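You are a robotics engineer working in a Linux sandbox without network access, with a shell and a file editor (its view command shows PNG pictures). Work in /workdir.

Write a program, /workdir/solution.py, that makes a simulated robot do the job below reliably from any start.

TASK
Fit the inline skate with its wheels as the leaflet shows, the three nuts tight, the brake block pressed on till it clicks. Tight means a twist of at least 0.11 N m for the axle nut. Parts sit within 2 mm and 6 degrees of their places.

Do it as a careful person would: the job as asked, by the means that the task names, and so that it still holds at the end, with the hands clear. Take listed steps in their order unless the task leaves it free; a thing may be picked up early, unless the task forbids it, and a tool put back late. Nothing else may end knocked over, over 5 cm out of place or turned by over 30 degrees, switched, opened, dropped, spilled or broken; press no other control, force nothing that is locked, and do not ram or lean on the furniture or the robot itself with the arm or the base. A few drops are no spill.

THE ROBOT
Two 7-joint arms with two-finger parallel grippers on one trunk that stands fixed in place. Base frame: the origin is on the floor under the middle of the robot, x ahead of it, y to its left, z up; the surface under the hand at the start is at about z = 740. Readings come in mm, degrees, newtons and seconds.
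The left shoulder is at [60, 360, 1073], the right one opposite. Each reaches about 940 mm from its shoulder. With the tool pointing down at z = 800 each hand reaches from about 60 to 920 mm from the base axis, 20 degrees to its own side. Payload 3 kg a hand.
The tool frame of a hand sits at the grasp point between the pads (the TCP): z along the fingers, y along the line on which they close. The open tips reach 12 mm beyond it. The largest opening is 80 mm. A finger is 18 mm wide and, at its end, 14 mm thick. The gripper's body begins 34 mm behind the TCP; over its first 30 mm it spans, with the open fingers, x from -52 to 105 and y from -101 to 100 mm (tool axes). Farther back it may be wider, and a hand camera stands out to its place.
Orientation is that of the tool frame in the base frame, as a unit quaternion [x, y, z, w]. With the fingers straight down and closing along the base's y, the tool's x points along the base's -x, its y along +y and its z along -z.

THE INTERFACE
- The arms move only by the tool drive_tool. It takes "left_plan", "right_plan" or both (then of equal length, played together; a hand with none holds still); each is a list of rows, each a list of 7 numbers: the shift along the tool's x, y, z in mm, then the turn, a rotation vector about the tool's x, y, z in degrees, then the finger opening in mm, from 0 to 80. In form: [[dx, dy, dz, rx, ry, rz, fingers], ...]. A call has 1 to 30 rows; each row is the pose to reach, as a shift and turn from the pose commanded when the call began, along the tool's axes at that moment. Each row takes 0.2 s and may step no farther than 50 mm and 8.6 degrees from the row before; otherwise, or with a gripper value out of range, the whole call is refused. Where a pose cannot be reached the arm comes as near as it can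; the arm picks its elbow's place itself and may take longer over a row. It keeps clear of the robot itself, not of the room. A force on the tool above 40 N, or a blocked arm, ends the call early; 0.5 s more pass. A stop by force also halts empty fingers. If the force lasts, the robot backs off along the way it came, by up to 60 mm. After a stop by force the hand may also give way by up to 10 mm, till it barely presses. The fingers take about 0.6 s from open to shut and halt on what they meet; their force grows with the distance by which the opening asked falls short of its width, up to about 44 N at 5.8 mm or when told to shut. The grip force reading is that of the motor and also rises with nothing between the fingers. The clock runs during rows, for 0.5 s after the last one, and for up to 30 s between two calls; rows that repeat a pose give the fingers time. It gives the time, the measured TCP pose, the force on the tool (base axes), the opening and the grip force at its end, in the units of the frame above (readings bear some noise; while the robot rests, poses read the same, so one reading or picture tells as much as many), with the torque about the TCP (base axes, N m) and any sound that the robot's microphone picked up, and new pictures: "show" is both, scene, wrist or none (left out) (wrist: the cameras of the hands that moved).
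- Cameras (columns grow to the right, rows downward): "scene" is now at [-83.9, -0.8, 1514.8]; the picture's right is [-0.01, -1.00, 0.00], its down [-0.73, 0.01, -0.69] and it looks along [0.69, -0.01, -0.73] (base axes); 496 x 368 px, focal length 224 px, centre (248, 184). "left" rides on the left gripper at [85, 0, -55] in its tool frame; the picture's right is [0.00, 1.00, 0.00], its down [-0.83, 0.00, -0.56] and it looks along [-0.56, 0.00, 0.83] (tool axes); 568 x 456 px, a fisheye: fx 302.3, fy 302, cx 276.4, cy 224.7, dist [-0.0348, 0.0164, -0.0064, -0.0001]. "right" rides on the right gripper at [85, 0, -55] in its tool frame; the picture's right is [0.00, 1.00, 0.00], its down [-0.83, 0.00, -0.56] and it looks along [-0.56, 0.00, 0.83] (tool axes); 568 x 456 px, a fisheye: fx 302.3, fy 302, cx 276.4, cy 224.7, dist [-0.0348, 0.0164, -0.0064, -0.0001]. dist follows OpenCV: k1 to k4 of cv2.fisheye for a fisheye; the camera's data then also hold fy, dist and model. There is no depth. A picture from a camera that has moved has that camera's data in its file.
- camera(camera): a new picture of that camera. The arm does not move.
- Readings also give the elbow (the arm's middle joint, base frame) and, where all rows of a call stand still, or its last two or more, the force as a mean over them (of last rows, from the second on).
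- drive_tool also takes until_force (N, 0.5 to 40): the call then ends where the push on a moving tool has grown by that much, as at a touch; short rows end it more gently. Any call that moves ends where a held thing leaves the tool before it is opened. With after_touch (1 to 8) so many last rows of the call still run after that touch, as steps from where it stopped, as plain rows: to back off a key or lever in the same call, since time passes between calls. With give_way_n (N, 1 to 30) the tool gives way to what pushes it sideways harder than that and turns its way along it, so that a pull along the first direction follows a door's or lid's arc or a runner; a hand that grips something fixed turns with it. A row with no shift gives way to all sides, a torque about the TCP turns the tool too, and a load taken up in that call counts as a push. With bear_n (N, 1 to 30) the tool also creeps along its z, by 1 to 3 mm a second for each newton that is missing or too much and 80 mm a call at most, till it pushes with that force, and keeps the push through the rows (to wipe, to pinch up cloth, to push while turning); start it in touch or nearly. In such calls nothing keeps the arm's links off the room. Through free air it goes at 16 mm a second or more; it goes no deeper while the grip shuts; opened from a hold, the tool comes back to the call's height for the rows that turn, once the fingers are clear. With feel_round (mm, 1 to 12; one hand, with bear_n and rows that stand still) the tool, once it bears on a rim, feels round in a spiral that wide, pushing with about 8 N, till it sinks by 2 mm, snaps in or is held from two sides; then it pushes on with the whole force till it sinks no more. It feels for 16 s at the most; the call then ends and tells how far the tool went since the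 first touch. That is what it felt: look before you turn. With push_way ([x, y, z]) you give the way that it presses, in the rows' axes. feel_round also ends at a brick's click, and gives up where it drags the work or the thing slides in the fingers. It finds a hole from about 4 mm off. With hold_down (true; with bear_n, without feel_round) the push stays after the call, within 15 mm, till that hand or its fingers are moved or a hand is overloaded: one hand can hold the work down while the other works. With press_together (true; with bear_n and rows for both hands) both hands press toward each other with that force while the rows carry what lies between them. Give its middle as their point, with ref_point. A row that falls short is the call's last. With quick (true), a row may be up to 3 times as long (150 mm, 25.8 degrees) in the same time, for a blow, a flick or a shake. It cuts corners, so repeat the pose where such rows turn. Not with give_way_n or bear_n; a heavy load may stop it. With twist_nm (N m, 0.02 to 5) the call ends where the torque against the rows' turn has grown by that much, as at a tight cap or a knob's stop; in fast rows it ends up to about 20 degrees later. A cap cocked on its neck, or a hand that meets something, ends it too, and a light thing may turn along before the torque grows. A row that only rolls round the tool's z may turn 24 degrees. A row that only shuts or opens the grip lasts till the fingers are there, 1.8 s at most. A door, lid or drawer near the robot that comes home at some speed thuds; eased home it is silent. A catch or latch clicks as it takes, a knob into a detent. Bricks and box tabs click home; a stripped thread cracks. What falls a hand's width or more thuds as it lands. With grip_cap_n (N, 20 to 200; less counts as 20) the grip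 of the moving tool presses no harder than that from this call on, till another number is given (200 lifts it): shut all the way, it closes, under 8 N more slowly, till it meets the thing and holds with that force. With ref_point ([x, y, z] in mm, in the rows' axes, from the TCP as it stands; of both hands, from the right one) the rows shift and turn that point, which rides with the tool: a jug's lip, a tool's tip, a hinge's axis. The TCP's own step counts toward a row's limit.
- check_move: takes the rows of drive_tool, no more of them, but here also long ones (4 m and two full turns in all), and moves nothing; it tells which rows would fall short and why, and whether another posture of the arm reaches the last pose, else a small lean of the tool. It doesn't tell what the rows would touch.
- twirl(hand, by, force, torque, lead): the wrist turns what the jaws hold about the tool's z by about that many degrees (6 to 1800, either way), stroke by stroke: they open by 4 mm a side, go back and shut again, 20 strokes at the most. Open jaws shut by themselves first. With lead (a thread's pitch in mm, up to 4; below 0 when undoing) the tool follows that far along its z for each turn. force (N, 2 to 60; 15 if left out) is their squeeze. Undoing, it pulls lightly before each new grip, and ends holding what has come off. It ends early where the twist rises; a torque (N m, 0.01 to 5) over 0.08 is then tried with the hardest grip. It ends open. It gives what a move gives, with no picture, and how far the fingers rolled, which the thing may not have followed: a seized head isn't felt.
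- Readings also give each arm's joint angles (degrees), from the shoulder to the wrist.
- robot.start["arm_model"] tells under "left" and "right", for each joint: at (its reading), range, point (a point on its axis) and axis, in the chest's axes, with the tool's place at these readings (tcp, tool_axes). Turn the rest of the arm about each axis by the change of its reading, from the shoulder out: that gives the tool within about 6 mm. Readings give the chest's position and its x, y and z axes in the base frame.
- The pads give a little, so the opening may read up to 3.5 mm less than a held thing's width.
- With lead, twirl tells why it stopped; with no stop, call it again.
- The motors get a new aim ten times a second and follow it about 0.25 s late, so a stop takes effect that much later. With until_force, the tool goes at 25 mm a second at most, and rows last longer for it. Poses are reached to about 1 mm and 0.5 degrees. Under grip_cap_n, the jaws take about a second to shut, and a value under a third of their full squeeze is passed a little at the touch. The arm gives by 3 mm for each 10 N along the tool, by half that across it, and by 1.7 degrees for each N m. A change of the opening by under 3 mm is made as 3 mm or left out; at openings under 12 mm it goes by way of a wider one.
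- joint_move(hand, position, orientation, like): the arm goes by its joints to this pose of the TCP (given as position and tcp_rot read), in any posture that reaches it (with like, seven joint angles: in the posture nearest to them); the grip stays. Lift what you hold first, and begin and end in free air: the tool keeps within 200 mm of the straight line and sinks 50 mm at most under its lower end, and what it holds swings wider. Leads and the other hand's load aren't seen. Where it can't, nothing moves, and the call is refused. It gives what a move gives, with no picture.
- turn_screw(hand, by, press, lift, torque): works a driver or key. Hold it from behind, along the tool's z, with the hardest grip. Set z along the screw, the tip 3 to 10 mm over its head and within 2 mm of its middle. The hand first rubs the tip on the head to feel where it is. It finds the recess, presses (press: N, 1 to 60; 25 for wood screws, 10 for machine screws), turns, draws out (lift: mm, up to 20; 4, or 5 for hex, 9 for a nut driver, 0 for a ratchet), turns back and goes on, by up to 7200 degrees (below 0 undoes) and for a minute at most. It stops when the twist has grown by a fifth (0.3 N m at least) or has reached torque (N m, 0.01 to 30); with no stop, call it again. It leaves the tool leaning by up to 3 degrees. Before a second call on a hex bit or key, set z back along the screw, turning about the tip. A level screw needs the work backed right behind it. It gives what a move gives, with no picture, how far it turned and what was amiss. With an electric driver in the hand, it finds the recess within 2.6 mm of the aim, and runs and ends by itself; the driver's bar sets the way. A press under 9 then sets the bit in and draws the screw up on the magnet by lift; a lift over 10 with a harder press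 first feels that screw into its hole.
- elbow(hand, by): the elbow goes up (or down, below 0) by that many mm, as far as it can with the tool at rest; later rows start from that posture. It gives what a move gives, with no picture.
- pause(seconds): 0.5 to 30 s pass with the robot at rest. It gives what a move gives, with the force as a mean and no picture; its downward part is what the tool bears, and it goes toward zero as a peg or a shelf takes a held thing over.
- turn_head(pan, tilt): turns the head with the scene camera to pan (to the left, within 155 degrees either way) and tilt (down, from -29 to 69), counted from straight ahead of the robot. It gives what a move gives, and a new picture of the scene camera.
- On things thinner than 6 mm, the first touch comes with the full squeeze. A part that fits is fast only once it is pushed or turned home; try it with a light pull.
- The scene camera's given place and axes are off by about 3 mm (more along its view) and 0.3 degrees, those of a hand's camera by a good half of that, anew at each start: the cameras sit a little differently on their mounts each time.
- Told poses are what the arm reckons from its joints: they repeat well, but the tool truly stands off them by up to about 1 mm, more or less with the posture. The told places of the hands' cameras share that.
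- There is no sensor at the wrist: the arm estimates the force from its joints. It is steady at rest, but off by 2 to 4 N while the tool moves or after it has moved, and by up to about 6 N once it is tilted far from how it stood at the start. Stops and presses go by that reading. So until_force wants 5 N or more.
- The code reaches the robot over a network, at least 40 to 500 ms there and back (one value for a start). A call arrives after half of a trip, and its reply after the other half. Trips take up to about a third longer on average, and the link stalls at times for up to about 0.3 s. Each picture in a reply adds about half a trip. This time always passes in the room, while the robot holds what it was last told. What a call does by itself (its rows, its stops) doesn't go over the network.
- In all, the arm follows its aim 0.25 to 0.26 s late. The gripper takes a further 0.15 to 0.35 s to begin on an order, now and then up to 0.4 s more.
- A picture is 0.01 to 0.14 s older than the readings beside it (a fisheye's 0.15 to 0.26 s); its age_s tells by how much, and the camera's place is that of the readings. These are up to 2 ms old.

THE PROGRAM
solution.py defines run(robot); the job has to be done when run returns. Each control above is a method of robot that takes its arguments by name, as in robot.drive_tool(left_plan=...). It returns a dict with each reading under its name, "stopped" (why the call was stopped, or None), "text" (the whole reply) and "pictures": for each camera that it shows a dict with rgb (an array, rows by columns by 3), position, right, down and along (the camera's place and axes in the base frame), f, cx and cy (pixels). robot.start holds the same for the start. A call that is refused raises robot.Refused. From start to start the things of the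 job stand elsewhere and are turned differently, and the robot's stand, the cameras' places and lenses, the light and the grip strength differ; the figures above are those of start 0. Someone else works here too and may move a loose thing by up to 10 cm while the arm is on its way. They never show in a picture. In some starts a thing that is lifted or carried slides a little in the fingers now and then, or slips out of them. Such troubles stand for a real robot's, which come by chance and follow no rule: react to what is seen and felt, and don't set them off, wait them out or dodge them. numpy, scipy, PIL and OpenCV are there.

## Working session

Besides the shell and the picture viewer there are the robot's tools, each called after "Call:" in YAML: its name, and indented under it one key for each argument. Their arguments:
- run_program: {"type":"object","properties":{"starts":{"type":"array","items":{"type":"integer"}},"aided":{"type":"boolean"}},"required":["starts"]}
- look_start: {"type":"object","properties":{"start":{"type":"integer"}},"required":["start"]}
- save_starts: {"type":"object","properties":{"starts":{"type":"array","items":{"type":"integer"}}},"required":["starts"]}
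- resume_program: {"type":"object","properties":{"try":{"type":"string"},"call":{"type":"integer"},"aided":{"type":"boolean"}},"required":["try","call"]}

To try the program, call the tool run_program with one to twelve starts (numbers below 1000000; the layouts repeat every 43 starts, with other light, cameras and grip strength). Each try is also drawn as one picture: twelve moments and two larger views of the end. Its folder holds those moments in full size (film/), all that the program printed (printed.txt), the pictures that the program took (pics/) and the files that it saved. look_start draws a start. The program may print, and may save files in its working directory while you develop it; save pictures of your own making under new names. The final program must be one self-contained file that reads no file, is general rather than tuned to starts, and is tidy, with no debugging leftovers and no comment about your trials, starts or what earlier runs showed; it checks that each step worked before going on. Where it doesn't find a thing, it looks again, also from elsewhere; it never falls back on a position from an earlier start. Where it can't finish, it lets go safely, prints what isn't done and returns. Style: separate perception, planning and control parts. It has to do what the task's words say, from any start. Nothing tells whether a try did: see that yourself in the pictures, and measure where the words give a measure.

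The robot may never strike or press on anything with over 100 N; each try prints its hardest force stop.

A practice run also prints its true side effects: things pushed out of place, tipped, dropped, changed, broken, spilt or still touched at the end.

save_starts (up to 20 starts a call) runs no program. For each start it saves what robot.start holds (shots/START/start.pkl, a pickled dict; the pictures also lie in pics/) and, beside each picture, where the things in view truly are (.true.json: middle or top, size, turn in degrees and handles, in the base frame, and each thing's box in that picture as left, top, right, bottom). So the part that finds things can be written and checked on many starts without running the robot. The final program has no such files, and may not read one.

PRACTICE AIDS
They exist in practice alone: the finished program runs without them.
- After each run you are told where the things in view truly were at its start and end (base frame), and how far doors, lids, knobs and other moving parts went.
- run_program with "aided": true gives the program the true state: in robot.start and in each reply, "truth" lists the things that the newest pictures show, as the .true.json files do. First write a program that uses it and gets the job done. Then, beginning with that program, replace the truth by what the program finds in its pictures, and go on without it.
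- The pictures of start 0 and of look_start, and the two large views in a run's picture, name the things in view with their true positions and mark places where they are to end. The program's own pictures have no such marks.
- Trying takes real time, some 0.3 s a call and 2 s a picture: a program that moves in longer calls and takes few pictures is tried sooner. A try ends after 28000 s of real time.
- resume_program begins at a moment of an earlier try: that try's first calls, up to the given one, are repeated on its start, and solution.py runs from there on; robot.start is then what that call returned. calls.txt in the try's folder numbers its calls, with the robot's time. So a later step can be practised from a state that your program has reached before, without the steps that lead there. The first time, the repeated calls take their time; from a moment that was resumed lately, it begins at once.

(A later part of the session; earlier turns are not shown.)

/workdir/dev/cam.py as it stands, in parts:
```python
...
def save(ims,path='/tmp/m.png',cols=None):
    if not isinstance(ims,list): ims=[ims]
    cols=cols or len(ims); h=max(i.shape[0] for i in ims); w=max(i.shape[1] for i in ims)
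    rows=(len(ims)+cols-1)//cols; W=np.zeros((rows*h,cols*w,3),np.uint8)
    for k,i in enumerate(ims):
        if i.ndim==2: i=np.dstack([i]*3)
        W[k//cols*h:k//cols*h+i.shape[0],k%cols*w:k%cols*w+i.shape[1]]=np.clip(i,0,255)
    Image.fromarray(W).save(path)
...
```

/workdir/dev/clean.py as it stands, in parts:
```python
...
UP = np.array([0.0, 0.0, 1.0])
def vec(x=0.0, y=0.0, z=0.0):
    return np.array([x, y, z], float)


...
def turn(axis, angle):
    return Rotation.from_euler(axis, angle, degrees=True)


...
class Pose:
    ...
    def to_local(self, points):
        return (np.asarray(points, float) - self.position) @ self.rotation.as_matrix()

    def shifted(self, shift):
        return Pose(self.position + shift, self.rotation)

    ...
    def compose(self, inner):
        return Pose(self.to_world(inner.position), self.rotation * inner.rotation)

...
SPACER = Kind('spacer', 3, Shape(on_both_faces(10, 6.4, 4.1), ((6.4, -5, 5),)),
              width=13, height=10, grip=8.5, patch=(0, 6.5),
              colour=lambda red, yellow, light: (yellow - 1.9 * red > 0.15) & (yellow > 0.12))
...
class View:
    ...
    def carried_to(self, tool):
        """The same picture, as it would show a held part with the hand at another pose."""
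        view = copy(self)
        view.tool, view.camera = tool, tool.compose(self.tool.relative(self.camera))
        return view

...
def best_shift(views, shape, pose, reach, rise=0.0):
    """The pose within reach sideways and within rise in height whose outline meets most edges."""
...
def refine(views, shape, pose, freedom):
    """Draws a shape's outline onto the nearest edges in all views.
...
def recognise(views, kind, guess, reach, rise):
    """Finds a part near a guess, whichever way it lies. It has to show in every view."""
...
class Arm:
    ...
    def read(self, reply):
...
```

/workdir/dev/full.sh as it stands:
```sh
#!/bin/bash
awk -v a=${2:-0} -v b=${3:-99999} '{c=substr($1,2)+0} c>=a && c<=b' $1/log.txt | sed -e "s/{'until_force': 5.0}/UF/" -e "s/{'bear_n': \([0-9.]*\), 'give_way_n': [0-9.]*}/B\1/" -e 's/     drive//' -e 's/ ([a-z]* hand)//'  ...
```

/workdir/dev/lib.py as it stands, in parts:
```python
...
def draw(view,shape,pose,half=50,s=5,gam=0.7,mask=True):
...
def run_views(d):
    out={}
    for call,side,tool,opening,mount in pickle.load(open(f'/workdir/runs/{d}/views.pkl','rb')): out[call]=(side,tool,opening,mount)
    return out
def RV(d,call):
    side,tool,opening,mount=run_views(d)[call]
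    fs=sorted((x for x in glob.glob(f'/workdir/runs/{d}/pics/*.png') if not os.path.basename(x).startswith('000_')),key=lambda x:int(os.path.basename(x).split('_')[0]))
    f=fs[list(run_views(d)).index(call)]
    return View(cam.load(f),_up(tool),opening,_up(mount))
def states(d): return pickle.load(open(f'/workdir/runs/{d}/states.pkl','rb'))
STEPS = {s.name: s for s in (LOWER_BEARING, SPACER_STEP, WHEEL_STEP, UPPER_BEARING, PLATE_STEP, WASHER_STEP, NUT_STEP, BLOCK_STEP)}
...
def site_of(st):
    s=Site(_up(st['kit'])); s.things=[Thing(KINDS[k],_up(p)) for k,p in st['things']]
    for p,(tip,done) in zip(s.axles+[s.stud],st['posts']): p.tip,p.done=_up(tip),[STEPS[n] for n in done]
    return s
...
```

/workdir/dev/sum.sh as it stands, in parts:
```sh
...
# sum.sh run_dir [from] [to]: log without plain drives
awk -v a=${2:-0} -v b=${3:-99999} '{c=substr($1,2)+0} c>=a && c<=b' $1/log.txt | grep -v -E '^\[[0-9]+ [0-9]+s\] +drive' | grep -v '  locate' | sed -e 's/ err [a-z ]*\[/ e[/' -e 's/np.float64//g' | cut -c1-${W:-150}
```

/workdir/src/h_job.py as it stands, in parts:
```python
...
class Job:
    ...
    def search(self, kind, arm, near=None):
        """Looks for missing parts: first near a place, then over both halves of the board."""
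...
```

```bash
cd /workdir; for s in 86 88 89 90 93 96 101 91 94 100; do f=runs/025_start$s/log.txt; echo "$s: miss[$(grep 'ok=False height' $f | awk '{printf "%s ", $4}')] pickfail[$(grep -E 'pick .*ok=False' $f | awk '{printf "%s ", $4}')] setdown $(grep -c plan_set_down $f) limit $(grep -c 'passed its limit' $f) proud[$(grep ' proud ' $f | awk '$NF>1.2{printf "%s:%s ", $(NF-1),$NF}')]"; done; dev/full.sh runs/025_start89 604 642 | cut -c1-135
```

```text
86: miss[] pickfail[] setdown 0 limit 0 proud[]
88: miss[] pickfail[] setdown 1 limit 0 proud[bearing:4.1 ]
89: miss[spacer nut nut ] pickfail[] setdown 5 limit 0 proud[bearing:4.3 bearing:3.5 ]
90: miss[spacer spacer spacer spacer spacer spacer spacer spacer spacer spacer spacer spacer spacer spacer spacer ] pickfail[spacer ] setdown 3 limit 0 proud[bearing:22.8 bearing:23.0 bearing:22.1 ]
93: miss[] pickfail[] setdown 8 limit 0 proud[]
96: miss[washer washer washer ] pickfail[] setdown 3 limit 0 proud[bearing:4.2 ]
101: miss[spacer spacer washer ] pickfail[] setdown 0 limit 1 proud[bearing:22.6 bearing:23.6 bearing:23.5 wheel:1.7 wheel:1.8 bearing:4.3 ]
91: miss[] pickfail[] setdown 2 limit 0 proud[wheel:1.3 ]
94: miss[] pickfail[] setdown 1 limit 0 proud[wheel:1.3 wheel:1.4 wheel:1.5 wheel:1.5 nut:1.3 ]
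100: miss[] pickfail[] setdown 2 limit 0 proud[]
[604 973s] l 16  [ 428.2  478.  1002.7] h0.3 t0.2 w 80.0 F [-1.  1.  1.]  
[605 976s] r 9  [ 628.5 -382.3  822.2] h-0.1 t0.3 w 35.5 F [0. 2. 3.]  
[607 978s] r 4  [ 581.4 -429.4  803.5] h0.0 t0.1 w 35.5 F [2. 1. 2.]  
[608 978s] recognise nut views 2 [ -11.2 -387.8    7.5] tilt 0.0 sup 0.69 n 90 err axle nut [ 1.3 -0.1 -0.9] tilt 0 (1.1s cpu)
[609 981s] r 3  [ 582.9 -428.7  787.1] h0.0 t0.2 w 35.5 F [0. 2. 2.]  
[610 982s] r 2  [ 582.9 -428.7  787.2] h0.0 t0.2 w 35.5 F [0. 2. 2.]  
[611 983s] r 3  [ 583.1 -428.4  787.4] h0.0 t0.1 w 35.5 F [0. 3. 2.]  
[612 985s] r 5 UF [ 582.7 -427.7  769.2] h0.0 t0.1 w 35.5 F [-1.  0.  2.]  
[613 986s] r 2  [ 582.7 -427.8  769.2] h0.0 t0.1 w 20.8 F [-1.  1.  2.]  
[614 988s] r 5  [ 582.9 -427.8  809.7] h0.0 t0.2 w 20.8 F [-1.  2. -1.]  
[615 988s]   locate reach 2.5 [ -10.1 -387.5   48. ] tilt 0.1 sup 0.68 n 46 err axle nut [ 1.4  0.2 -0.4] tilt 0 moved [1. 0. 0.]
[615 988s] check_load views 1 load [-1.53  0.05 10.08] tilt 0.1 yaw -0.0 w 20.8 err axle nut [ 1.4  0.2 -0.4] tilt 0 
[615 988s] pick nut right ok=True h-0 t0 open 36 exact True rel 0 cost 0.1 
[616 991s] r 11  [715.2 -88.2 877.9] h0.0 t0.1 w 20.8 F [ 1. -1. -2.]  
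[618 993s] r 4  [715.6 -12.6 877.9] h0.0 t0.1 w 20.8 F [-1. -1.  2.]  
[619 993s] measure_post middle axle views 2 reach 4 sup 0.51 tip [102.1 -10.3  82. ] 
[620 994s] r 3  [694.  -51.1 855.1] h0.0 t0.1 w 20.8 F [0. 0. 1.]  
[621 996s] r 3  [695.4 -51.2 854.5] h0.1 t0.2 w 20.8 F [ 0. -0.  0.]  
[622 997s] r 3  [695.3 -50.2 854.4] h-0.1 t0.1 w 20.8 F [-0.  2.  3.]  
[623 998s] r 3  [696.  -50.4 855.1] h-0.0 t0.2 w 20.8 F [ 2. -1.  2.]  
[624 1000s] r 3  [695.1 -51.2 854.2] h0.1 t0.5 w 20.8 F [ 0. -1.  3.]  
[625 1002s] r 7 UF [695.8 -50.1 849.8] h0.1 t0.5 w 20.6 F [-0.  0.  1.] row 6: TOUCH 
[626 1003s] r 3  [695.3 -50.5 853.5] h0.1 t0.5 w 20.6 F [-1.  1.  1.]  
[626 1003s] try_on nut ok=False height 9.9 (seat -4.7) 
[627 1004s] r 4  [715.7 -13.1 877.4] h0.1 t0.5 w 20.6 F [0. 0. 1.]  
[629 1006s] r 4  [715.7 -89.4 876.8] h0.1 t0.4 w 20.6 F [1. 0. 1.]  
[630 1006s] measure_post middle axle views 2 reach 4 sup 0.52 tip [102.1 -10.4  81.4] 
[630 1006s]   locate reach 2.5 [126.2 -48.9 115.1] tilt 0.3 sup 0.65 n 86 err axle nut [ 3.9 -0.3 -2.3] tilt 2 moved [3.7 0.1 0. ]
[630 1006s] check_load views 2 load [-5.21  0.09 10.05] tilt 0.3 yaw 0.1 w 20.6 err axle nut [ 3.9 -0.3 -2.3] tilt 2 
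[631 1008s] r 3  [691.3 -50.1 854.6] h0.0 t0.3 w 20.6 F [ 2. -0.  2.]  
[632 1009s] r 3  [692.4 -50.4 853.9] h-0.1 t0.3 w 20.6 F [ 1.  2. -0.]  
[633 1010s] r 3  [691.5 -51.2 853.8] h0.1 t0.3 w 20.6 F [ 1.  1. -0.]  
[634 1012s] r 3  [691.9 -51.1 853.6] h-0.0 t0.3 w 20.6 F [-0.  0.  3.]  
[635 1013s] r 3  [691.5 -50.8 854.2] h-0.2 t0.3 w 20.6 F [0. 1. 2.]  
[636 1015s] r 7 UF [691.5 -51.  849.3] h-0.2 t0.3 w 20.6 F [ 1. -1.  2.] row 5: TOUCH 
[637 1016s] r 3  [691.4 -50.8 853.8] h-0.2 t0.3 w 20.6 F [-0.  1.  2.]  
[637 1016s] try_on nut ok=False height 10.8 (seat -4.7) 
[638 1017s] r 2  [692.7 -50.4 853.5] h-0.2 t0.3 w 20.6 F [-0.  0.  2.]  
[639 1018s] r 3  [693.1 -50.4 854.2] h0.3 t0.5 w 20.6 F [-0.  1.  2.]  
[640 1020s] r 3  [692.6 -50.6 854. ] h-0.1 t0.3 w 20.6 F [2. 0. 2.]  
[641 1022s] r 7 UF [693.2 -50.6 848.4] h-0.2 t0.3 w 20.6 F [ 3. -0.  2.] row 6: TOUCH 
[641 1022s] try_on nut ok=True height 5.4 (seat -4.7) 
[642 1023s] r 2  [692.4 -50.6 847.7] h-0.2 t0.3 w 26.6 F [3. 1. 3.]  
```

```bash
cd /workdir; grep -h -E "check_load views [23]" runs/02[345]*/log.txt | sed -e 's/np.float64//g' | cut -c1-140 | grep -v "frame plate" | head -40; n=$(grep -n "ok=False height" runs/025_start90/log.txt | head -1 | cut -d: -f1); c=$(sed -n ${n}p runs/025_start90/log.txt | sed 's/^\[\([0-9]*\).*/\1/'); dev/full.sh runs/025_start90 $((c-24)) $((c+12)) | cut -c1-140
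```

```text
[190 360s] check_load views 2 load [ 0.83 -0.03  8.13] tilt 0.5 yaw 0.1 w 11.6 err bearing spacer [-0.6  0.1  0.3] tilt 1 
[430 807s] check_load views 2 load [-0.09 -0.16  8.99] tilt 0.4 yaw -0.0 w 12.0 err bearing spacer [ 0.  -0.7  1.9] tilt 4 
[444 680s] check_load views 2 load [-0.39 -0.04  9.44] tilt 0.6 yaw -0.5 w 16.6 err axle washer [-0.3  0.3 -0.6] tilt 1 
[87 141s] check_load views 2 load [ 0.59 -0.    9.11] tilt 0.4 yaw -0.6 w 20.2 err wheel bearing [-1.  -0.8  1.4] tilt 0 
[496 764s] check_load views 3 load [ 0.68 -0.14  9.16] tilt 0.1 yaw 44.9 w 16.9 err axle washer [-1.6 -0.7  0.5] tilt 1 
[528 816s] check_load views 2 load [0.28 0.16 9.54] tilt 0.1 yaw -0.3 w 20.3 err axle nut [0.2 0.6 0.4] tilt 0 
[257 506s] check_load views 2 load [-0.3   0.16  9.48] tilt 0.3 yaw -0.4 w 12.0 err bearing spacer [-0.2 -0.4  0.6] tilt 6 
[476 722s] check_load views 2 load [-0.46  0.31  9.84] tilt 0.3 yaw -0.1 w 16.8 err axle washer [ 0.8 -0.1  0.8] tilt 3 
[161 247s] check_load views 2 load [-0.57  0.15  8.16] tilt 0.5 yaw 0.2 w 12.2 err bearing spacer [ 0.3 -0.5  0.8] tilt 3 
[220 337s] check_load views 2 load [-1.22  0.07  7.74] tilt 0.4 yaw 44.5 w 12.2 err bearing spacer [1.1 0.3 0.1] tilt 7 
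[364 562s] check_load views 2 load [0.85 0.21 9.84] tilt 0.0 yaw 0.1 w 20.1 err wheel bearing [-1.5  0.1  1.4] tilt 0 
[483 738s] check_load views 2 load [0.62 0.22 8.84] tilt 0.4 yaw 30.7 w 16.0 err axle washer [-0.2  0.   0.9] tilt 3 
[137 230s] check_load views 2 load [-0.4   0.    8.21] tilt 0.0 yaw -0.4 w 11.5 err bearing spacer [-0.4  0.3 -0.9] tilt 0 
[150 250s] check_load views 2 load [-1.12  0.03  8.21] tilt 0.2 yaw -0.5 w 11.5 err bearing spacer [ 0.5 -0.2 -0.9] tilt 6 
[630 1006s] check_load views 2 load [-5.21  0.09 10.05] tilt 0.3 yaw 0.1 w 20.6 err axle nut [ 3.9 -0.3 -2.3] tilt 2 
[177 257s] check_load views 2 load [-0.35 -0.41  8.37] tilt 0.2 yaw -0.5 w 12.1 err bearing spacer [-1.8  0.   1.9] tilt 0 
[267 387s] check_load views 2 load [-0.33 -0.31  8.66] tilt 0.4 yaw -0.1 w 11.7 err bearing spacer [-1.7 -0.   0.6] tilt 0 
[279 403s] check_load views 2 load [-0.11 -0.11  8.66] tilt 0.2 yaw -0.1 w 11.6 err bearing spacer [-1.9 -0.2  0.4] tilt 3 
[504 841s] check_load views 2 load [-0.03  0.06  9.97] tilt 0.6 yaw -0.1 w 20.5 err axle nut [ 1.3 -0.7  0.5] tilt 1 
[508 901s] check_load views 2 load [ 0.04 -0.1   9.41] tilt 0.1 yaw 0.0 w 15.6 err axle washer [-0.8  0.3  1.3] tilt 1 
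[519 916s] check_load views 2 load [-0.14 -0.09  9.41] tilt 0.0 yaw 0.0 w 15.6 err axle washer [-0.8  0.   0.9] tilt 1 
[149 219s] l 2  [596.3  29.1 836.1] h-0.3 t0.1 w 11.8 F [ 1. -1. -1.]  
[150 220s] l 3  [596.2  29.1 836. ] h-0.3 t0.1 w 11.8 F [ 1. -1. -1.]  
[151 221s] l 2  [596.2  29.1 836.1] h-0.3 t0.1 w 11.8 F [ 1. -1. -1.]  
[152 226s] l 29 {'until_force': 30.0} [595.9  28.8 809.6] h-0.3 t0.0 w 11.8 F [ 0. -0.  1.] row 23: TOUCH 
[152 226s] proud lower bearing 0.1 
[153 227s] l 2  [595.4  29.1 813.6] h-0.3 t0.1 w 11.8 F [ 0. -1. -2.]  
[153 227s] ===== spacer middle axle real 8 min
[154 230s] l 3  [595.7  29.9 861.9] h-0.3 t0.1 w 11.8 F [ 1. -1. -1.]  
[155 233s] l 11  [651.9 349.6 839.6] h-0.3 t0.0 w 26.8 F [-1. -1. -1.]  
[157 234s] l 2  [651.6 349.4 853.3] h-0.3 t0.1 w 26.8 F [ 2. -1. -2.]  
[158 236s] l 6  [615.  304.7 804.8] h-0.3 t0.1 w 26.8 F [ 0. -0.  0.]  
[159 236s] recognise spacer views 2 [117.9 346.   14.4] tilt 0.0 sup 0.69 n 58 err bearing spacer [-2.1  0.4  1.4] tilt 0 
[160 238s] l 3  [613.3 305.4 790.2] h-0.3 t0.1 w 26.8 F [ 2. -0.  0.]  
[161 239s] l 2  [613.4 305.3 790.2] h-0.3 t0.1 w 26.8 F [ 2. -0.  0.]  
[162 240s] l 3  [612.9 305.4 791.1] h0.0 t0.1 w 26.8 F [-0.  0. -0.]  
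[163 242s] l 5 UF [612.4 305.3 774.8] h0.1 t0.1 w 26.8 F [-0. -0.  1.]  
[164 243s] l 2  [612.3 305.3 774.8] h0.0 t0.1 w 12.1 F [-0. -0.  1.]  
[165 245s] l 5  [612.4 305.4 815.1] h0.0 t0.0 w 12.1 F [ 1. -1. -1.]  
[166 245s]   locate reach 2.5 [117.7 345.6  54.7] tilt 0.1 sup 0.50 n 26 err bearing spacer [-2.2  0.1  1.7] tilt 0 moved [-0.3 -0.3 -0. ]
[166 245s] check_load views 1 load [-0.36 -0.34  8.37] tilt 0.1 yaw -0.2 w 12.1 err bearing spacer [-2.2  0.1  1.7] tilt 0 
[166 245s] pick spacer left ok=True h-0 t0 open 27 exact True rel 0 cost 0.1 
[167 248s] l 11  [615.3 -12.6 877.9] h-0.3 t0.1 w 12.1 F [-0. -0. -1.]  
[169 250s] l 4  [615.5 -88.1 877.8] h-0.3 t0.1 w 12.1 F [ 0. -0. -1.]  
[170 250s] measure_post middle axle views 2 reach 4 sup 0.73 tip [102.6 -10.5  82.2] 
[171 251s] l 3  [596.1 -50.5 850. ] h-0.3 t0.1 w 12.1 F [ 1. -2. -0.]  
[172 252s] l 12 UF [596.  -50.8 846.8] h-0.3 t0.1 w 12.1 F [ 0. -2.  1.] row 4: TOUCH 
[173 253s] l 2  [595.7 -50.7 850.6] h-0.3 t0.1 w 12.1 F [ 0. -1. -2.]  
[173 253s] try_on spacer ok=False height 8.1 (seat -31.2) 
[174 255s] l 5  [615.8 -12.8 879. ] h-0.3 t0.1 w 12.1 F [ 0. -2. -1.]  
[176 257s] l 4  [615.9 -88.6 879.3] h-0.3 t0.1 w 12.1 F [0. 0. 0.]  
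[177 257s] measure_post middle axle views 2 reach 4 sup 0.68 tip [102.7 -10.4  81.8] 
[177 257s]   locate reach 2.5 [122.7 -48.4 118.9] tilt 0.2 sup 0.63 n 52 err bearing spacer [-1.8  0.   1.9] tilt 0 moved [-0.  -0.1 -0. ]
[177 257s] check_load views 2 load [-0.35 -0.41  8.37] tilt 0.2 yaw -0.5 w 12.1 err bearing spacer [-1.8  0.   1.9] tilt 0 
[178 258s] l 3  [596.2 -50.3 850.5] h-0.3 t0.1 w 12.1 F [ 1. -3. -1.]  
[179 259s] l 12 UF [595.8 -50.7 846.6] h-0.3 t0.1 w 12.1 F [ 1. -1.  1.] row 4: TOUCH 
[180 260s] l 2  [596.  -50.6 849.9] h-0.3 t0.1 w 12.1 F [ 0. -1. -0.]  
[180 260s] try_on spacer ok=False height 7.8 (seat -31.2) 
[181 261s] l 2  [596.8 -50.8 849.6] h-0.3 t0.1 w 12.1 F [-1. -0. -0.]  
[182 262s] l 3  [597.1 -50.3 850.7] h0.0 t0.3 w 12.1 F [ 0.  0. -1.]  
[183 264s] l 12 UF [596.8 -50.8 847.2] h0.1 t0.4 w 12.1 F [-0. -1.  1.] row 4: TOUCH 
[184 265s] l 2  [597.  -49.7 850.1] h0.1 t0.4 w 12.1 F [-1. -1. -1.]  
[184 265s] try_on spacer ok=False height 8.0 (seat -31.2) 
[185 266s] l 2  [595.  -50.5 850.2] h-0.3 t0.1 w 12.1 F [-0. -0. -1.]  
```

```bash
cd /workdir; cat > /tmp/t8.py <<'E'
import re,glob,numpy as np
np.set_printoptions(suppress=True,precision=1,linewidth=200)
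for f in sorted(glob.glob('/workdir/runs/025*/log.txt')):
    d={}; side=None; started=False; cal=[]
    for l in open(f):
        m=re.search(r'drive ([lr]) ',l)
        if m: side=m[1]
        if '=====' in l: started=True
        m=re.search(r"calibrate \('mount', array\(\[(.*?)\]\), array\(\[(.*?)\]\)",l)
        if m: cal.append(m[1].replace(' ','')+'/'+m[2].replace(' ',''))
        m=re.search(r'recognise (\w+).* views \d \[(.*?)\] tilt 0.0 .* err [a-z ]*\[(.*?)\]',l)
        if m and started: d.setdefault((side,m[1]),[]).append(np.append(np.array(m[3].split(),float),float(m[2].split()[2])))
    print(f.split('/')[-2][4:],cal)
    for side in 'lr':
        print('   ',side,' | '.join('%s x%.1f±%.1f z%.1f±%.1f'%(k[1][:3],np.mean(v,0)[0],np.std(v,0)[0],np.mean(v,0)[2],np.std(v,0)[2]) for k,v in d.items() if k[0]==side))
E
python3 /tmp/t8.py
```

```text
start100 ['-0.62,2.35,0.39/-0.12,-0.02,-0.01', '1.86,-0.3,-2.7/-0.09,-0.01,0.']
    l bea x-0.1±0.3 z0.9±0.1 | spa x-0.1±0.2 z0.3±0.5
    r bea x0.3±0.0 z0.3±0.0 | spa x-0.2±0.0 z0.7±0.0 | whe x-0.3±0.1 z0.1±0.1
start101 ['-0.18,1.26,-0.48/-0.15,-0.06,-0.', '-0.89,-0.77,-0.32/-0.05,-0.04,0.']
    l bea x0.0±0.4 z1.3±0.5 | spa x-0.1±0.2 z0.7±0.1 | was x0.5±0.4 z0.4±0.2
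    r whe x0.5±0.4 z0.3±0.3 | pla x0.5±0.0 z0.1±0.0 | nut x-0.1±0.1 z-0.1±0.2
start86 ['-1.97,-0.69,2.62/-0.,0.02,0.01', '0.59,0.42,1.29/-0.04,-0.1,0.']
    l bea x0.1±0.1 z1.2±0.2 | spa x-0.1±0.1 z0.7±0.3 | was x0.2±0.2 z0.7±0.2
    r whe x0.0±0.0 z0.5±0.1 | pla x0.2±0.0 z-1.2±0.0 | nut x0.6±0.1 z0.1±0.1
start88 ['-1.16,-1.31,1.31/-0.07,-0.08,0.02', '1.4,0.84,0.87/-0.06,-0.01,-0.01']
    l bea x0.1±0.2 z1.4±0.4 | spa x-0.2±0.1 z1.4±0.1 | was x0.1±0.0 z-1.0±0.0
    r bea x-0.1±0.1 z1.5±0.1 | spa x0.0±0.0 z0.5±0.0 | whe x0.2±0.0 z0.6±0.1 | pla x0.5±0.0 z-0.2±0.0
start89 ['1.23,0.07,-0.69/-0.12,0.12,-0.01', '0.02,-0.13,0.95/-0.16,-0.06,0.']
    l bea x-0.1±0.2 z0.1±0.2 | spa x-0.2±0.2 z-0.5±0.4 | was x0.0±0.2 z-0.7±0.6
    r bea x-0.1±0.2 z1.0±0.3 | spa x0.0±0.0 z0.1±0.0 | whe x-0.2±0.2 z0.4±0.4 | pla x0.4±0.0 z-0.2±0.0 | was x0.6±0.0 z0.0±0.0 | nut x1.3±0.0 z-0.9±0.0
start90 ['0.05,1.2,-2.25/-0.,-0.08,0.', '0.66,-1.31,-1.15/0.13,0.05,0.']
    l bea x-0.3±0.4 z0.8±0.7 | spa x-0.4±0.9 z-0.5±1.3 | was x-0.5±0.4 z0.3±0.6
    r spa x-0.6±0.0 z0.4±0.1 | whe x-0.7±0.4 z1.0±0.1 | pla x0.4±0.0 z0.4±0.0 | nut x0.5±0.0 z0.2±0.0
start91 ['-1.68,-0.48,1.11/0.04,-0.13,-0.', '-1.78,0.25,2.6/0.02,-0.12,-0.']
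    l bea x-0.3±0.3 z0.1±0.2 | spa x-0.5±0.2 z-0.3±0.2 | was x0.0±0.1 z-0.7±0.2 | bra x0.2±0.0 z-0.6±0.0
    r whe x0.7±0.1 z1.2±0.0 | pla x1.1±0.0 z0.8±0.0 | nut x1.1±0.2 z0.7±0.2 | bra x0.6±0.0 z1.1±0.0
start93 ['-1.53,-1.57,0.62/-0.01,-0.12,0.', '0.12,1.26,-1.63/-0.15,-0.2,-0.01']
    l bea x0.1±0.2 z0.8±0.3 | spa x-0.1±0.2 z0.5±0.4 | was x0.3±0.2 z0.4±0.2
    r bea x-0.4±0.3 z0.9±0.3 | spa x-0.7±0.1 z1.0±0.4 | whe x-0.1±0.1 z0.2±0.1 | pla x-0.2±0.0 z0.0±0.0 | was x-0.4±0.3 z0.6±0.0
start94 ['1.11,-1.91,0.81/-0.21,-0.13,0.02', '0.08,1.25,-3.27/-0.04,-0.05,-0.01']
    l bea x-0.1±0.1 z0.7±0.3 | spa x-0.2±0.2 z0.0±0.2 | was x0.0±0.2 z0.2±0.1
    r whe x0.2±0.2 z0.9±0.1 | pla x0.3±0.0 z0.4±0.0 | nut x0.3±0.2 z0.1±0.2 | bra x0.1±0.0 z0.3±0.0
start96 ['0.82,-0.07,-2.17/-0.11,-0.14,-0.', '2.64,0.22,-2./-0.16,-0.,-0.']
    l bea x-0.3±0.2 z1.1±0.2 | spa x-0.1±0.1 z0.5±0.2 | was x-0.3±0.4 z0.8±0.3
    r bea x-0.1±0.3 z0.4±0.4 | spa x-0.2±0.6 z-0.7±1.4 | whe x-0.8±0.2 z0.2±0.2 | pla x0.2±0.0 z-0.3±0.0 | was x0.2±0.0 z0.1±0.0 | nut x0.2±0.0 z-0.5±0.0
```

```bash
cd /workdir; grep -h "recognise spacer" runs/025_start90/log.txt runs/025_start96/log.txt | cut -c1-130; cat > /tmp/t9.py <<'E'
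exec(open('/workdir/dev/lib.py').read())
d='025_start90'; st=states(d)[3]; s=site_of(st)
vs=[RV(d,c) for c in (156,159)] if 156 in run_views(d) else None
print([c for c in run_views(d) if 150<c<170])
cs=[c for c in run_views(d) if 150<c<170][:3]; vs=[RV(d,c) for c in cs]
g=s.kit.compose(Pose(vec(120,345,13)))
f=recognise(vs[:2],SPACER,g,8,2.5); print(s.kit.to_local(f.pose.position),f.support)
f2=refine(vs[:2],SPACER.shape,g,(1,1,1,0,0,0)); print(s.kit.to_local(f2.pose.position),f2.support)
ims=[draw(v,SPACER.shape,p.pose,half=32,s=6) for p in (f,f2) for v in vs[:2]]
cam.save(ims,cols=4)
E
python3 /tmp/t9.py
```

```text
[159 236s] recognise spacer views 2 [117.9 346.   14.4] tilt 0.0 sup 0.69 n 58 err bearing spacer [-2.1  0.4  1.4] tilt 0 
[256 372s] recognise spacer views 2 [119.3 280.4  14.2] tilt 0.0 sup 0.59 n 60 err bearing spacer [-0.9 -0.2  1.1] tilt 0 
[296 430s] recognise spacer views 2 [  35.1 -149.     3.2] tilt 0.0 sup 0.55 n 59 err bearing spacer [ 0.3  0.8 -1.8] tilt 0 
[298 432s] recognise spacer views 3 [  35.3 -149.1    3.1] tilt 0.0 sup 0.54 n 89 err bearing spacer [ 0.5  0.7 -1.9] tilt 0 (5.0s
[300 439s] recognise spacer views 3 [  34.9 -149.3    3.8] tilt 0.0 sup 0.64 n 90 err bearing spacer [ 0.   0.4 -1.2] tilt 0 
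[311 453s] recognise spacer views 2 [  42.8 -146.2    5.6] tilt 0.0 sup 0.00 n 0  
[318 464s] recognise spacer views 3 [  80.3 -187.2    5.6] tilt 0.0 sup 0.54 n 66 err bearing spacer [-0.7 -0.6  0.6] tilt 0 (2.8s
[318 464s] recognise spacer views 2 [-100.9 -283.3   -0.6] tilt 0.0 sup 0.23 n 44  
[318 464s] recognise spacer views 2 [ -88.  -242.   -11.5] tilt 81.8 sup 0.59 n 46  (1.7s cpu)
[324 478s] recognise spacer views 2 [120.6 214.8  12.4] tilt 0.0 sup 0.56 n 59 err bearing spacer [ 0.1 -0.7 -0.6] tilt 0 
[348 515s] recognise spacer views 2 [  80.4 -187.3    5.3] tilt 0.0 sup 0.64 n 55 err bearing spacer [-0.6 -0.7  0.3] tilt 0 
[130 243s] recognise spacer views 2 [120.1 345.1  12.9] tilt 0.0 sup 0.72 n 58 err bearing spacer [-0.1  0.3  0.3] tilt 0 
[152 282s] recognise spacer views 2 [120.  280.4  13.3] tilt 0.0 sup 0.69 n 60 err bearing spacer [-0.2  0.6  0.7] tilt 0 
[168 312s] recognise spacer views 2 [ 14.7 149.4   4.8] tilt 0.0 sup 0.67 n 60 err bearing spacer [-0.6 -0.4  0.2] tilt 0 
[188 339s] recognise spacer views 3 [43.8 93.4  5.3] tilt 0.0 sup 0.55 n 62 err bearing spacer [-0.6 -0.3  0.7] tilt 0 
[188 339s] recognise spacer views 3 [121.1 216.3   9.6] tilt 0.0 sup 0.44 n 66 err bearing spacer [ 0.8  1.5 -3. ] tilt 0 (2.2s cp
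[192 348s] recognise spacer views 2 [43.8 93.5  4.1] tilt 0.0 sup 0.69 n 55 err bearing spacer [-0.6 -0.3 -0.5] tilt 0 
[214 386s] recognise spacer views 2 [120.3 215.   13.1] tilt 0.0 sup 0.71 n 60 err bearing spacer [-0.   0.2  0.5] tilt 0 
[156, 159, 166, 168]
[117.92 345.97  14.45] 0.6894710511501473
[118.59 345.72  13.64] 0.5797994257574501
```

View /tmp/m.png

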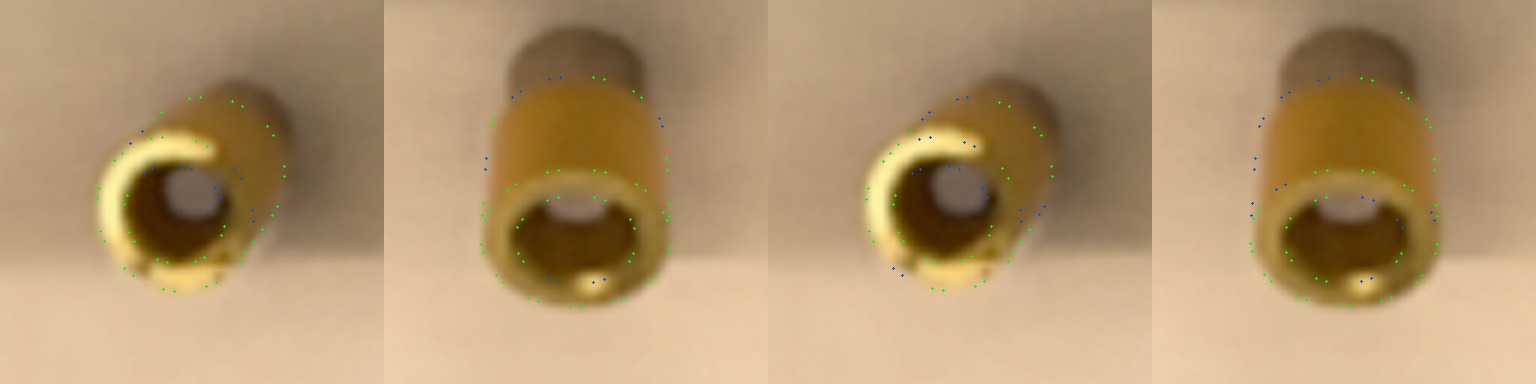

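```bash
cd /workdir; dev/full.sh runs/025_start90 181 300 | grep -E "UF|try_on| B[0-9]|check_load|measure|pick|set_down" | sed -e 's/ h-*[0-9.]* t[0-9.]*//' -e 's/row [0-9]*: TOUCH/T/' -e 's/(seat.*//' | cut -c1-110 | head -64
```

```text
[183 264s] l 12 UF [596.8 -50.8 847.2] w 12.1 F [-0. -1.  1.] T 
[184 265s] try_on spacer ok=False height 8.0 
[186 268s] l 12 UF [594.9 -50.8 828. ] w 12.1 F [-0. -1. -1.] T 
[187 270s] l 8 B10 [594.4 -51.  822.6] w 12.1 F [-2.  0.  9.]  
[188 273s] l 8 B10 [594.3 -51.  822.3] w 12.1 F [-2. -2. 11.]  
[189 274s] l 5 B4.0 [594.2 -50.8 822.2] w 12.1 F [ 0. -4.  5.]  
[190 276s] try_on spacer ok=False height 6.2 
[192 279s] l 12 UF [596.2 -49.2 845.3] w 12.1 F [-0. -1.  1.] T 
[193 281s] l 8 B10 [594.8 -49.8 831.9] w 12.1 F [-3. -2.  3.]  
[194 283s] l 8 B10 [594.6 -50.  823.4] w 12.1 F [-4. -1.  9.]  
[195 285s] l 8 B10 [594.4 -50.  823.1] w 12.1 F [-2. -2. 10.]  
[196 287s] l 5 B4.0 [594.4 -49.9 823. ] w 12.1 F [-1. -3.  4.]  
[197 289s] try_on spacer ok=False height 6.8 
[202 295s] l 12 UF [596.4 -51.6 845.8] w 12.1 F [ 0. -1.  1.] T 
[203 296s] try_on spacer ok=False height 8.1 
[207 301s] l 12 UF [597.7 -50.4 846.1] w 12.1 F [ 0. -0.  1.] T 
[208 302s] try_on spacer ok=False height 7.5 
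[213 309s] l 12 UF [594.5 -50.3 827.2] w 12.1 F [-0. -1. -1.] T 
[214 311s] l 8 B10 [594.  -50.3 822.3] w 12.1 F [-2.  2. 10.]  
[215 313s] l 8 B10 [593.9 -50.3 822.1] w 12.1 F [ 0. -0. 10.]  
[216 315s] l 5 B4.0 [593.9 -50.2 822. ] w 12.1 F [ 1. -3.  4.]  
[217 317s] try_on spacer ok=False height 6.7 
[221 322s] l 12 UF [597.5 -49.5 845.9] w 12.1 F [ 2. -1.  2.] T 
[222 323s] try_on spacer ok=False height 7.8 
[228 330s] l 12 UF [595.1 -52.2 846.4] w 12.1 F [0. 0. 1.] T 
[229 331s] try_on spacer ok=False height 8.3 
[233 337s] l 12 UF [594.1 -49.8 822.6] w 12.1 F [ 0. -2.  1.] T 
[234 339s] l 8 B10 [594.1 -49.7 822.3] w 12.1 F [-3. -1.  9.]  
[235 341s] l 5 B4.0 [594.  -49.6 822.2] w 12.1 F [ 2. -3.  4.]  
[236 343s] try_on spacer ok=False height 6.5 
[239 347s] l 12 UF [597.3 -51.2 846.3] w 12.1 F [1. 0. 1.] T 
[240 348s] try_on spacer ok=False height 8.2 
[243 351s] l 12 UF [596.2 -48.4 845.7] w 12.1 F [-0. -1.  1.] T 
[244 352s] try_on spacer ok=False height 7.7 
[246 355s] l 12 UF [596.1 -52.1 846.4] w 12.1 F [0. 1. 0.] T 
[247 356s] try_on spacer ok=False height 8.1 
[247 356s] plan_set_down [  34.7 -149.6   13.4] 
[249 361s] l 8 UF [ 527.  -189.8  767.1] w 12.1 F [ 1. -1.  2.] T 
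[260 378s] l 5 UF [613.3 240.1 775.2] w 27.1 F [ 2. -1.  1.]  
[263 382s] check_load views 1 load [-0.33 -0.26  8.66] tilt 0.0 yaw -0.2 w 12.1 err bearing spacer [-1.4 -0.4 
[263 382s] pick spacer left ok=True open 27 exact True rel 0 cost 0.1 
[267 387s] measure_post middle axle views 2 reach 4 sup 0.75 tip [102.5  -9.1  80.8] 
[267 387s] check_load views 2 load [-0.33 -0.31  8.66] tilt 0.4 yaw -0.1 w 11.7 err bearing spacer [-1.7 -0.  
[272 394s] l 12 UF [595.7 -49.4 828.3] w 11.6 F [ 1. -1.  2.] T 
[273 396s] l 8 B10 [595.8 -49.5 827.9] w 11.6 F [-1. -1.  9.]  
[274 398s] l 5 B4.0 [595.7 -49.3 827.8] w 11.6 F [ 0. -4.  5.]  
[275 400s] try_on spacer ok=False height 7.7 
[279 403s] measure_post middle axle views 2 reach 4 sup 0.74 tip [102.3  -9.1  81.9] 
[279 403s] check_load views 2 load [-0.11 -0.11  8.66] tilt 0.2 yaw -0.1 w 11.6 err bearing spacer [-1.9 -0.2 
[283 409s] l 12 UF [596.  -49.7 827.3] w 11.6 F [0. 0. 2.] T 
[284 411s] l 8 B10 [594.7 -50.1 821.1] w 11.6 F [ 1. -0.  1.]  
[285 414s] l 8 B10 [595.1 -50.  820.3] w 11.6 F [-1.  0. 10.]  
[286 416s] l 8 B10 [594.8 -50.  819.5] w 11.6 F [-1.  1. 10.]  
[287 418s] l 8 B10 [594.6 -50.1 818.9] w 11.6 F [-1.  0.  9.]  
[288 420s] l 8 B10 [594.4 -49.7 812. ] w 11.6 F [-2.  0. 10.]  
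[289 422s] l 5 B4.0 [594.3 -49.7 812. ] w 11.6 F [ 2. -2.  4.]  
[289 422s] try_on spacer ok=True height -30.5 
```

```bash
cd /workdir; cat > /tmp/t10.py <<'E'
exec(open('/workdir/dev/lib.py').read())
import re
rows=[]
for d in ('025_start89','025_start90','025_start96','025_start100','025_start101'):
    rv=run_views(d); load=None; step=None
    for line in open(f'/workdir/runs/{d}/log.txt'):
        m=re.match(r'\[(\d+) \d+s\] (.*)',line)
        if not m: continue
        c=int(m[1]); t=m[2]
        m=re.match(r'check_load views 1 load \[(.*?)\]',t)
        if m: load=np.array(m[1].split(),float); c0=c; fresh=True
        m=re.match(r'measure_post .* views 2',t)
        if m and load is not None and fresh: calls=[x for x in rv if x<=c][-2:]
        m=re.match(r'try_on (.*) ok=(\w+) height (\S+)',t)
        if m and fresh and m[1]!='plate':
            fresh=False; kind=STEPS[m[1]].kind
            vs=[RV(d,x) for x in calls]; tool=vs[-1].tool; vs=[v.carried_to(tool) for v in vs]
            pose=tool.compose(Pose(load,turn('y',180)))
            a=refine(vs,kind.shape,pose,(0.05,0.05,0.05,0,0,0))
            st=best_shift(vs,kind.shape,pose.shifted(-3*UP),0,5)
            b=refine(vs,kind.shape,st,(0.2,0.3,3,0,0,0))
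            rows.append((m[1],d[9:],c,m[2][0],float(m[3]),a.support,b.support,*(b.pose.position-pose.position)))
for k in STEPS:
    r=[x for x in rows if x[0]==k]
    if r: print(k,' | '.join('%s%s h%.1f dz%.1f%s'%(x[1],x[3],x[4],x[9],' (%.2f>%.2f dx%.1f)'%(x[5],x[6],x[7]) if abs(x[9])>0.6 else '') for x in r))
E
time python3 /tmp/t10.py
```

```text
lower bearing 89T h-17.7 dz-0.2 | 89T h-19.1 dz0.0 | 89T h-18.3 dz0.1 | 90T h-15.4 dz-0.2 | 90T h-14.4 dz-0.3 | 90T h-16.3 dz-0.1 | 96T h-17.4 dz0.0 | 96T h-15.0 dz-0.1 | 96T h-18.3 dz-0.0 | 100T h-17.2 dz0.1 | 100T h-19.3 dz0.1 | 100T h-19.1 dz0.1 | 101T h-16.8 dz-0.2 | 101T h-17.4 dz0.1 | 101T h-16.7 dz-0.0
spacer 89F h7.5 dz-0.4 | 89T h-31.2 dz-0.1 | 89T h-30.7 dz0.1 | 90F h8.1 dz0.0 | 90F h7.7 dz0.0 | 90T h-31.8 dz0.1 | 90T h-29.8 dz0.0 | 96T h-31.3 dz-0.1 | 96T h-31.3 dz0.1 | 96T h-31.0 dz0.0 | 100T h-31.4 dz-0.3 | 100T h-30.9 dz-0.2 | 100T h-31.7 dz-0.0 | 101F h7.4 dz0.1 | 101T h-31.2 dz-0.0 | 101F h6.1 dz0.1
wheel 89T h-30.9 dz0.1 | 89T h-30.7 dz-0.1 | 89T h-29.1 dz-0.3 | 90T h-31.1 dz-0.1 | 90T h-29.3 dz-0.1 | 90T h-30.3 dz-0.1 | 96T h-30.0 dz-0.3 | 96T h-30.8 dz-0.1 | 96T h-28.9 dz-0.4 | 100T h-32.1 dz-0.8 (0.59>0.44 dx0.0) | 100T h-31.5 dz0.1 | 100T h-30.8 dz0.1 | 101T h-31.0 dz0.1 | 101T h-30.0 dz0.1 | 101T h-30.7 dz-0.1
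upper bearing 89T h-16.8 dz0.0 | 89T h-17.1 dz-0.1 | 89T h-17.8 dz-0.1 | 90T h-16.3 dz-0.0 | 90T h-18.7 dz0.0 | 90T h-17.1 dz0.1 | 96T h-17.2 dz0.1 | 96T h-17.0 dz0.0 | 96T h-17.1 dz0.0 | 101T h-18.0 dz0.1 | 101T h-15.5 dz-0.6 | 101T h-17.2 dz-0.1
washer 89T h-11.7 dz-0.0 | 89T h-12.9 dz0.1 | 89T h-14.0 dz0.0 | 90T h-12.3 dz-0.0 | 90T h-12.2 dz-0.0 | 90T h-13.9 dz-0.0 | 96F h3.8 dz-0.3 | 96T h-13.0 dz-0.0 | 96T h-11.8 dz0.1 | 101T h-11.2 dz0.1 | 101F h3.5 dz-0.1 | 101T h-11.1 dz0.1
nut 89F h9.9 dz0.1 | 90T h4.6 dz-0.2 | 96T h1.1 dz0.0 | 101T h1.6 dz-0.1 | 101T h1.8 dz-0.2
real	0m13.541s
user	0m7.259s
sys	0m0.381s
```

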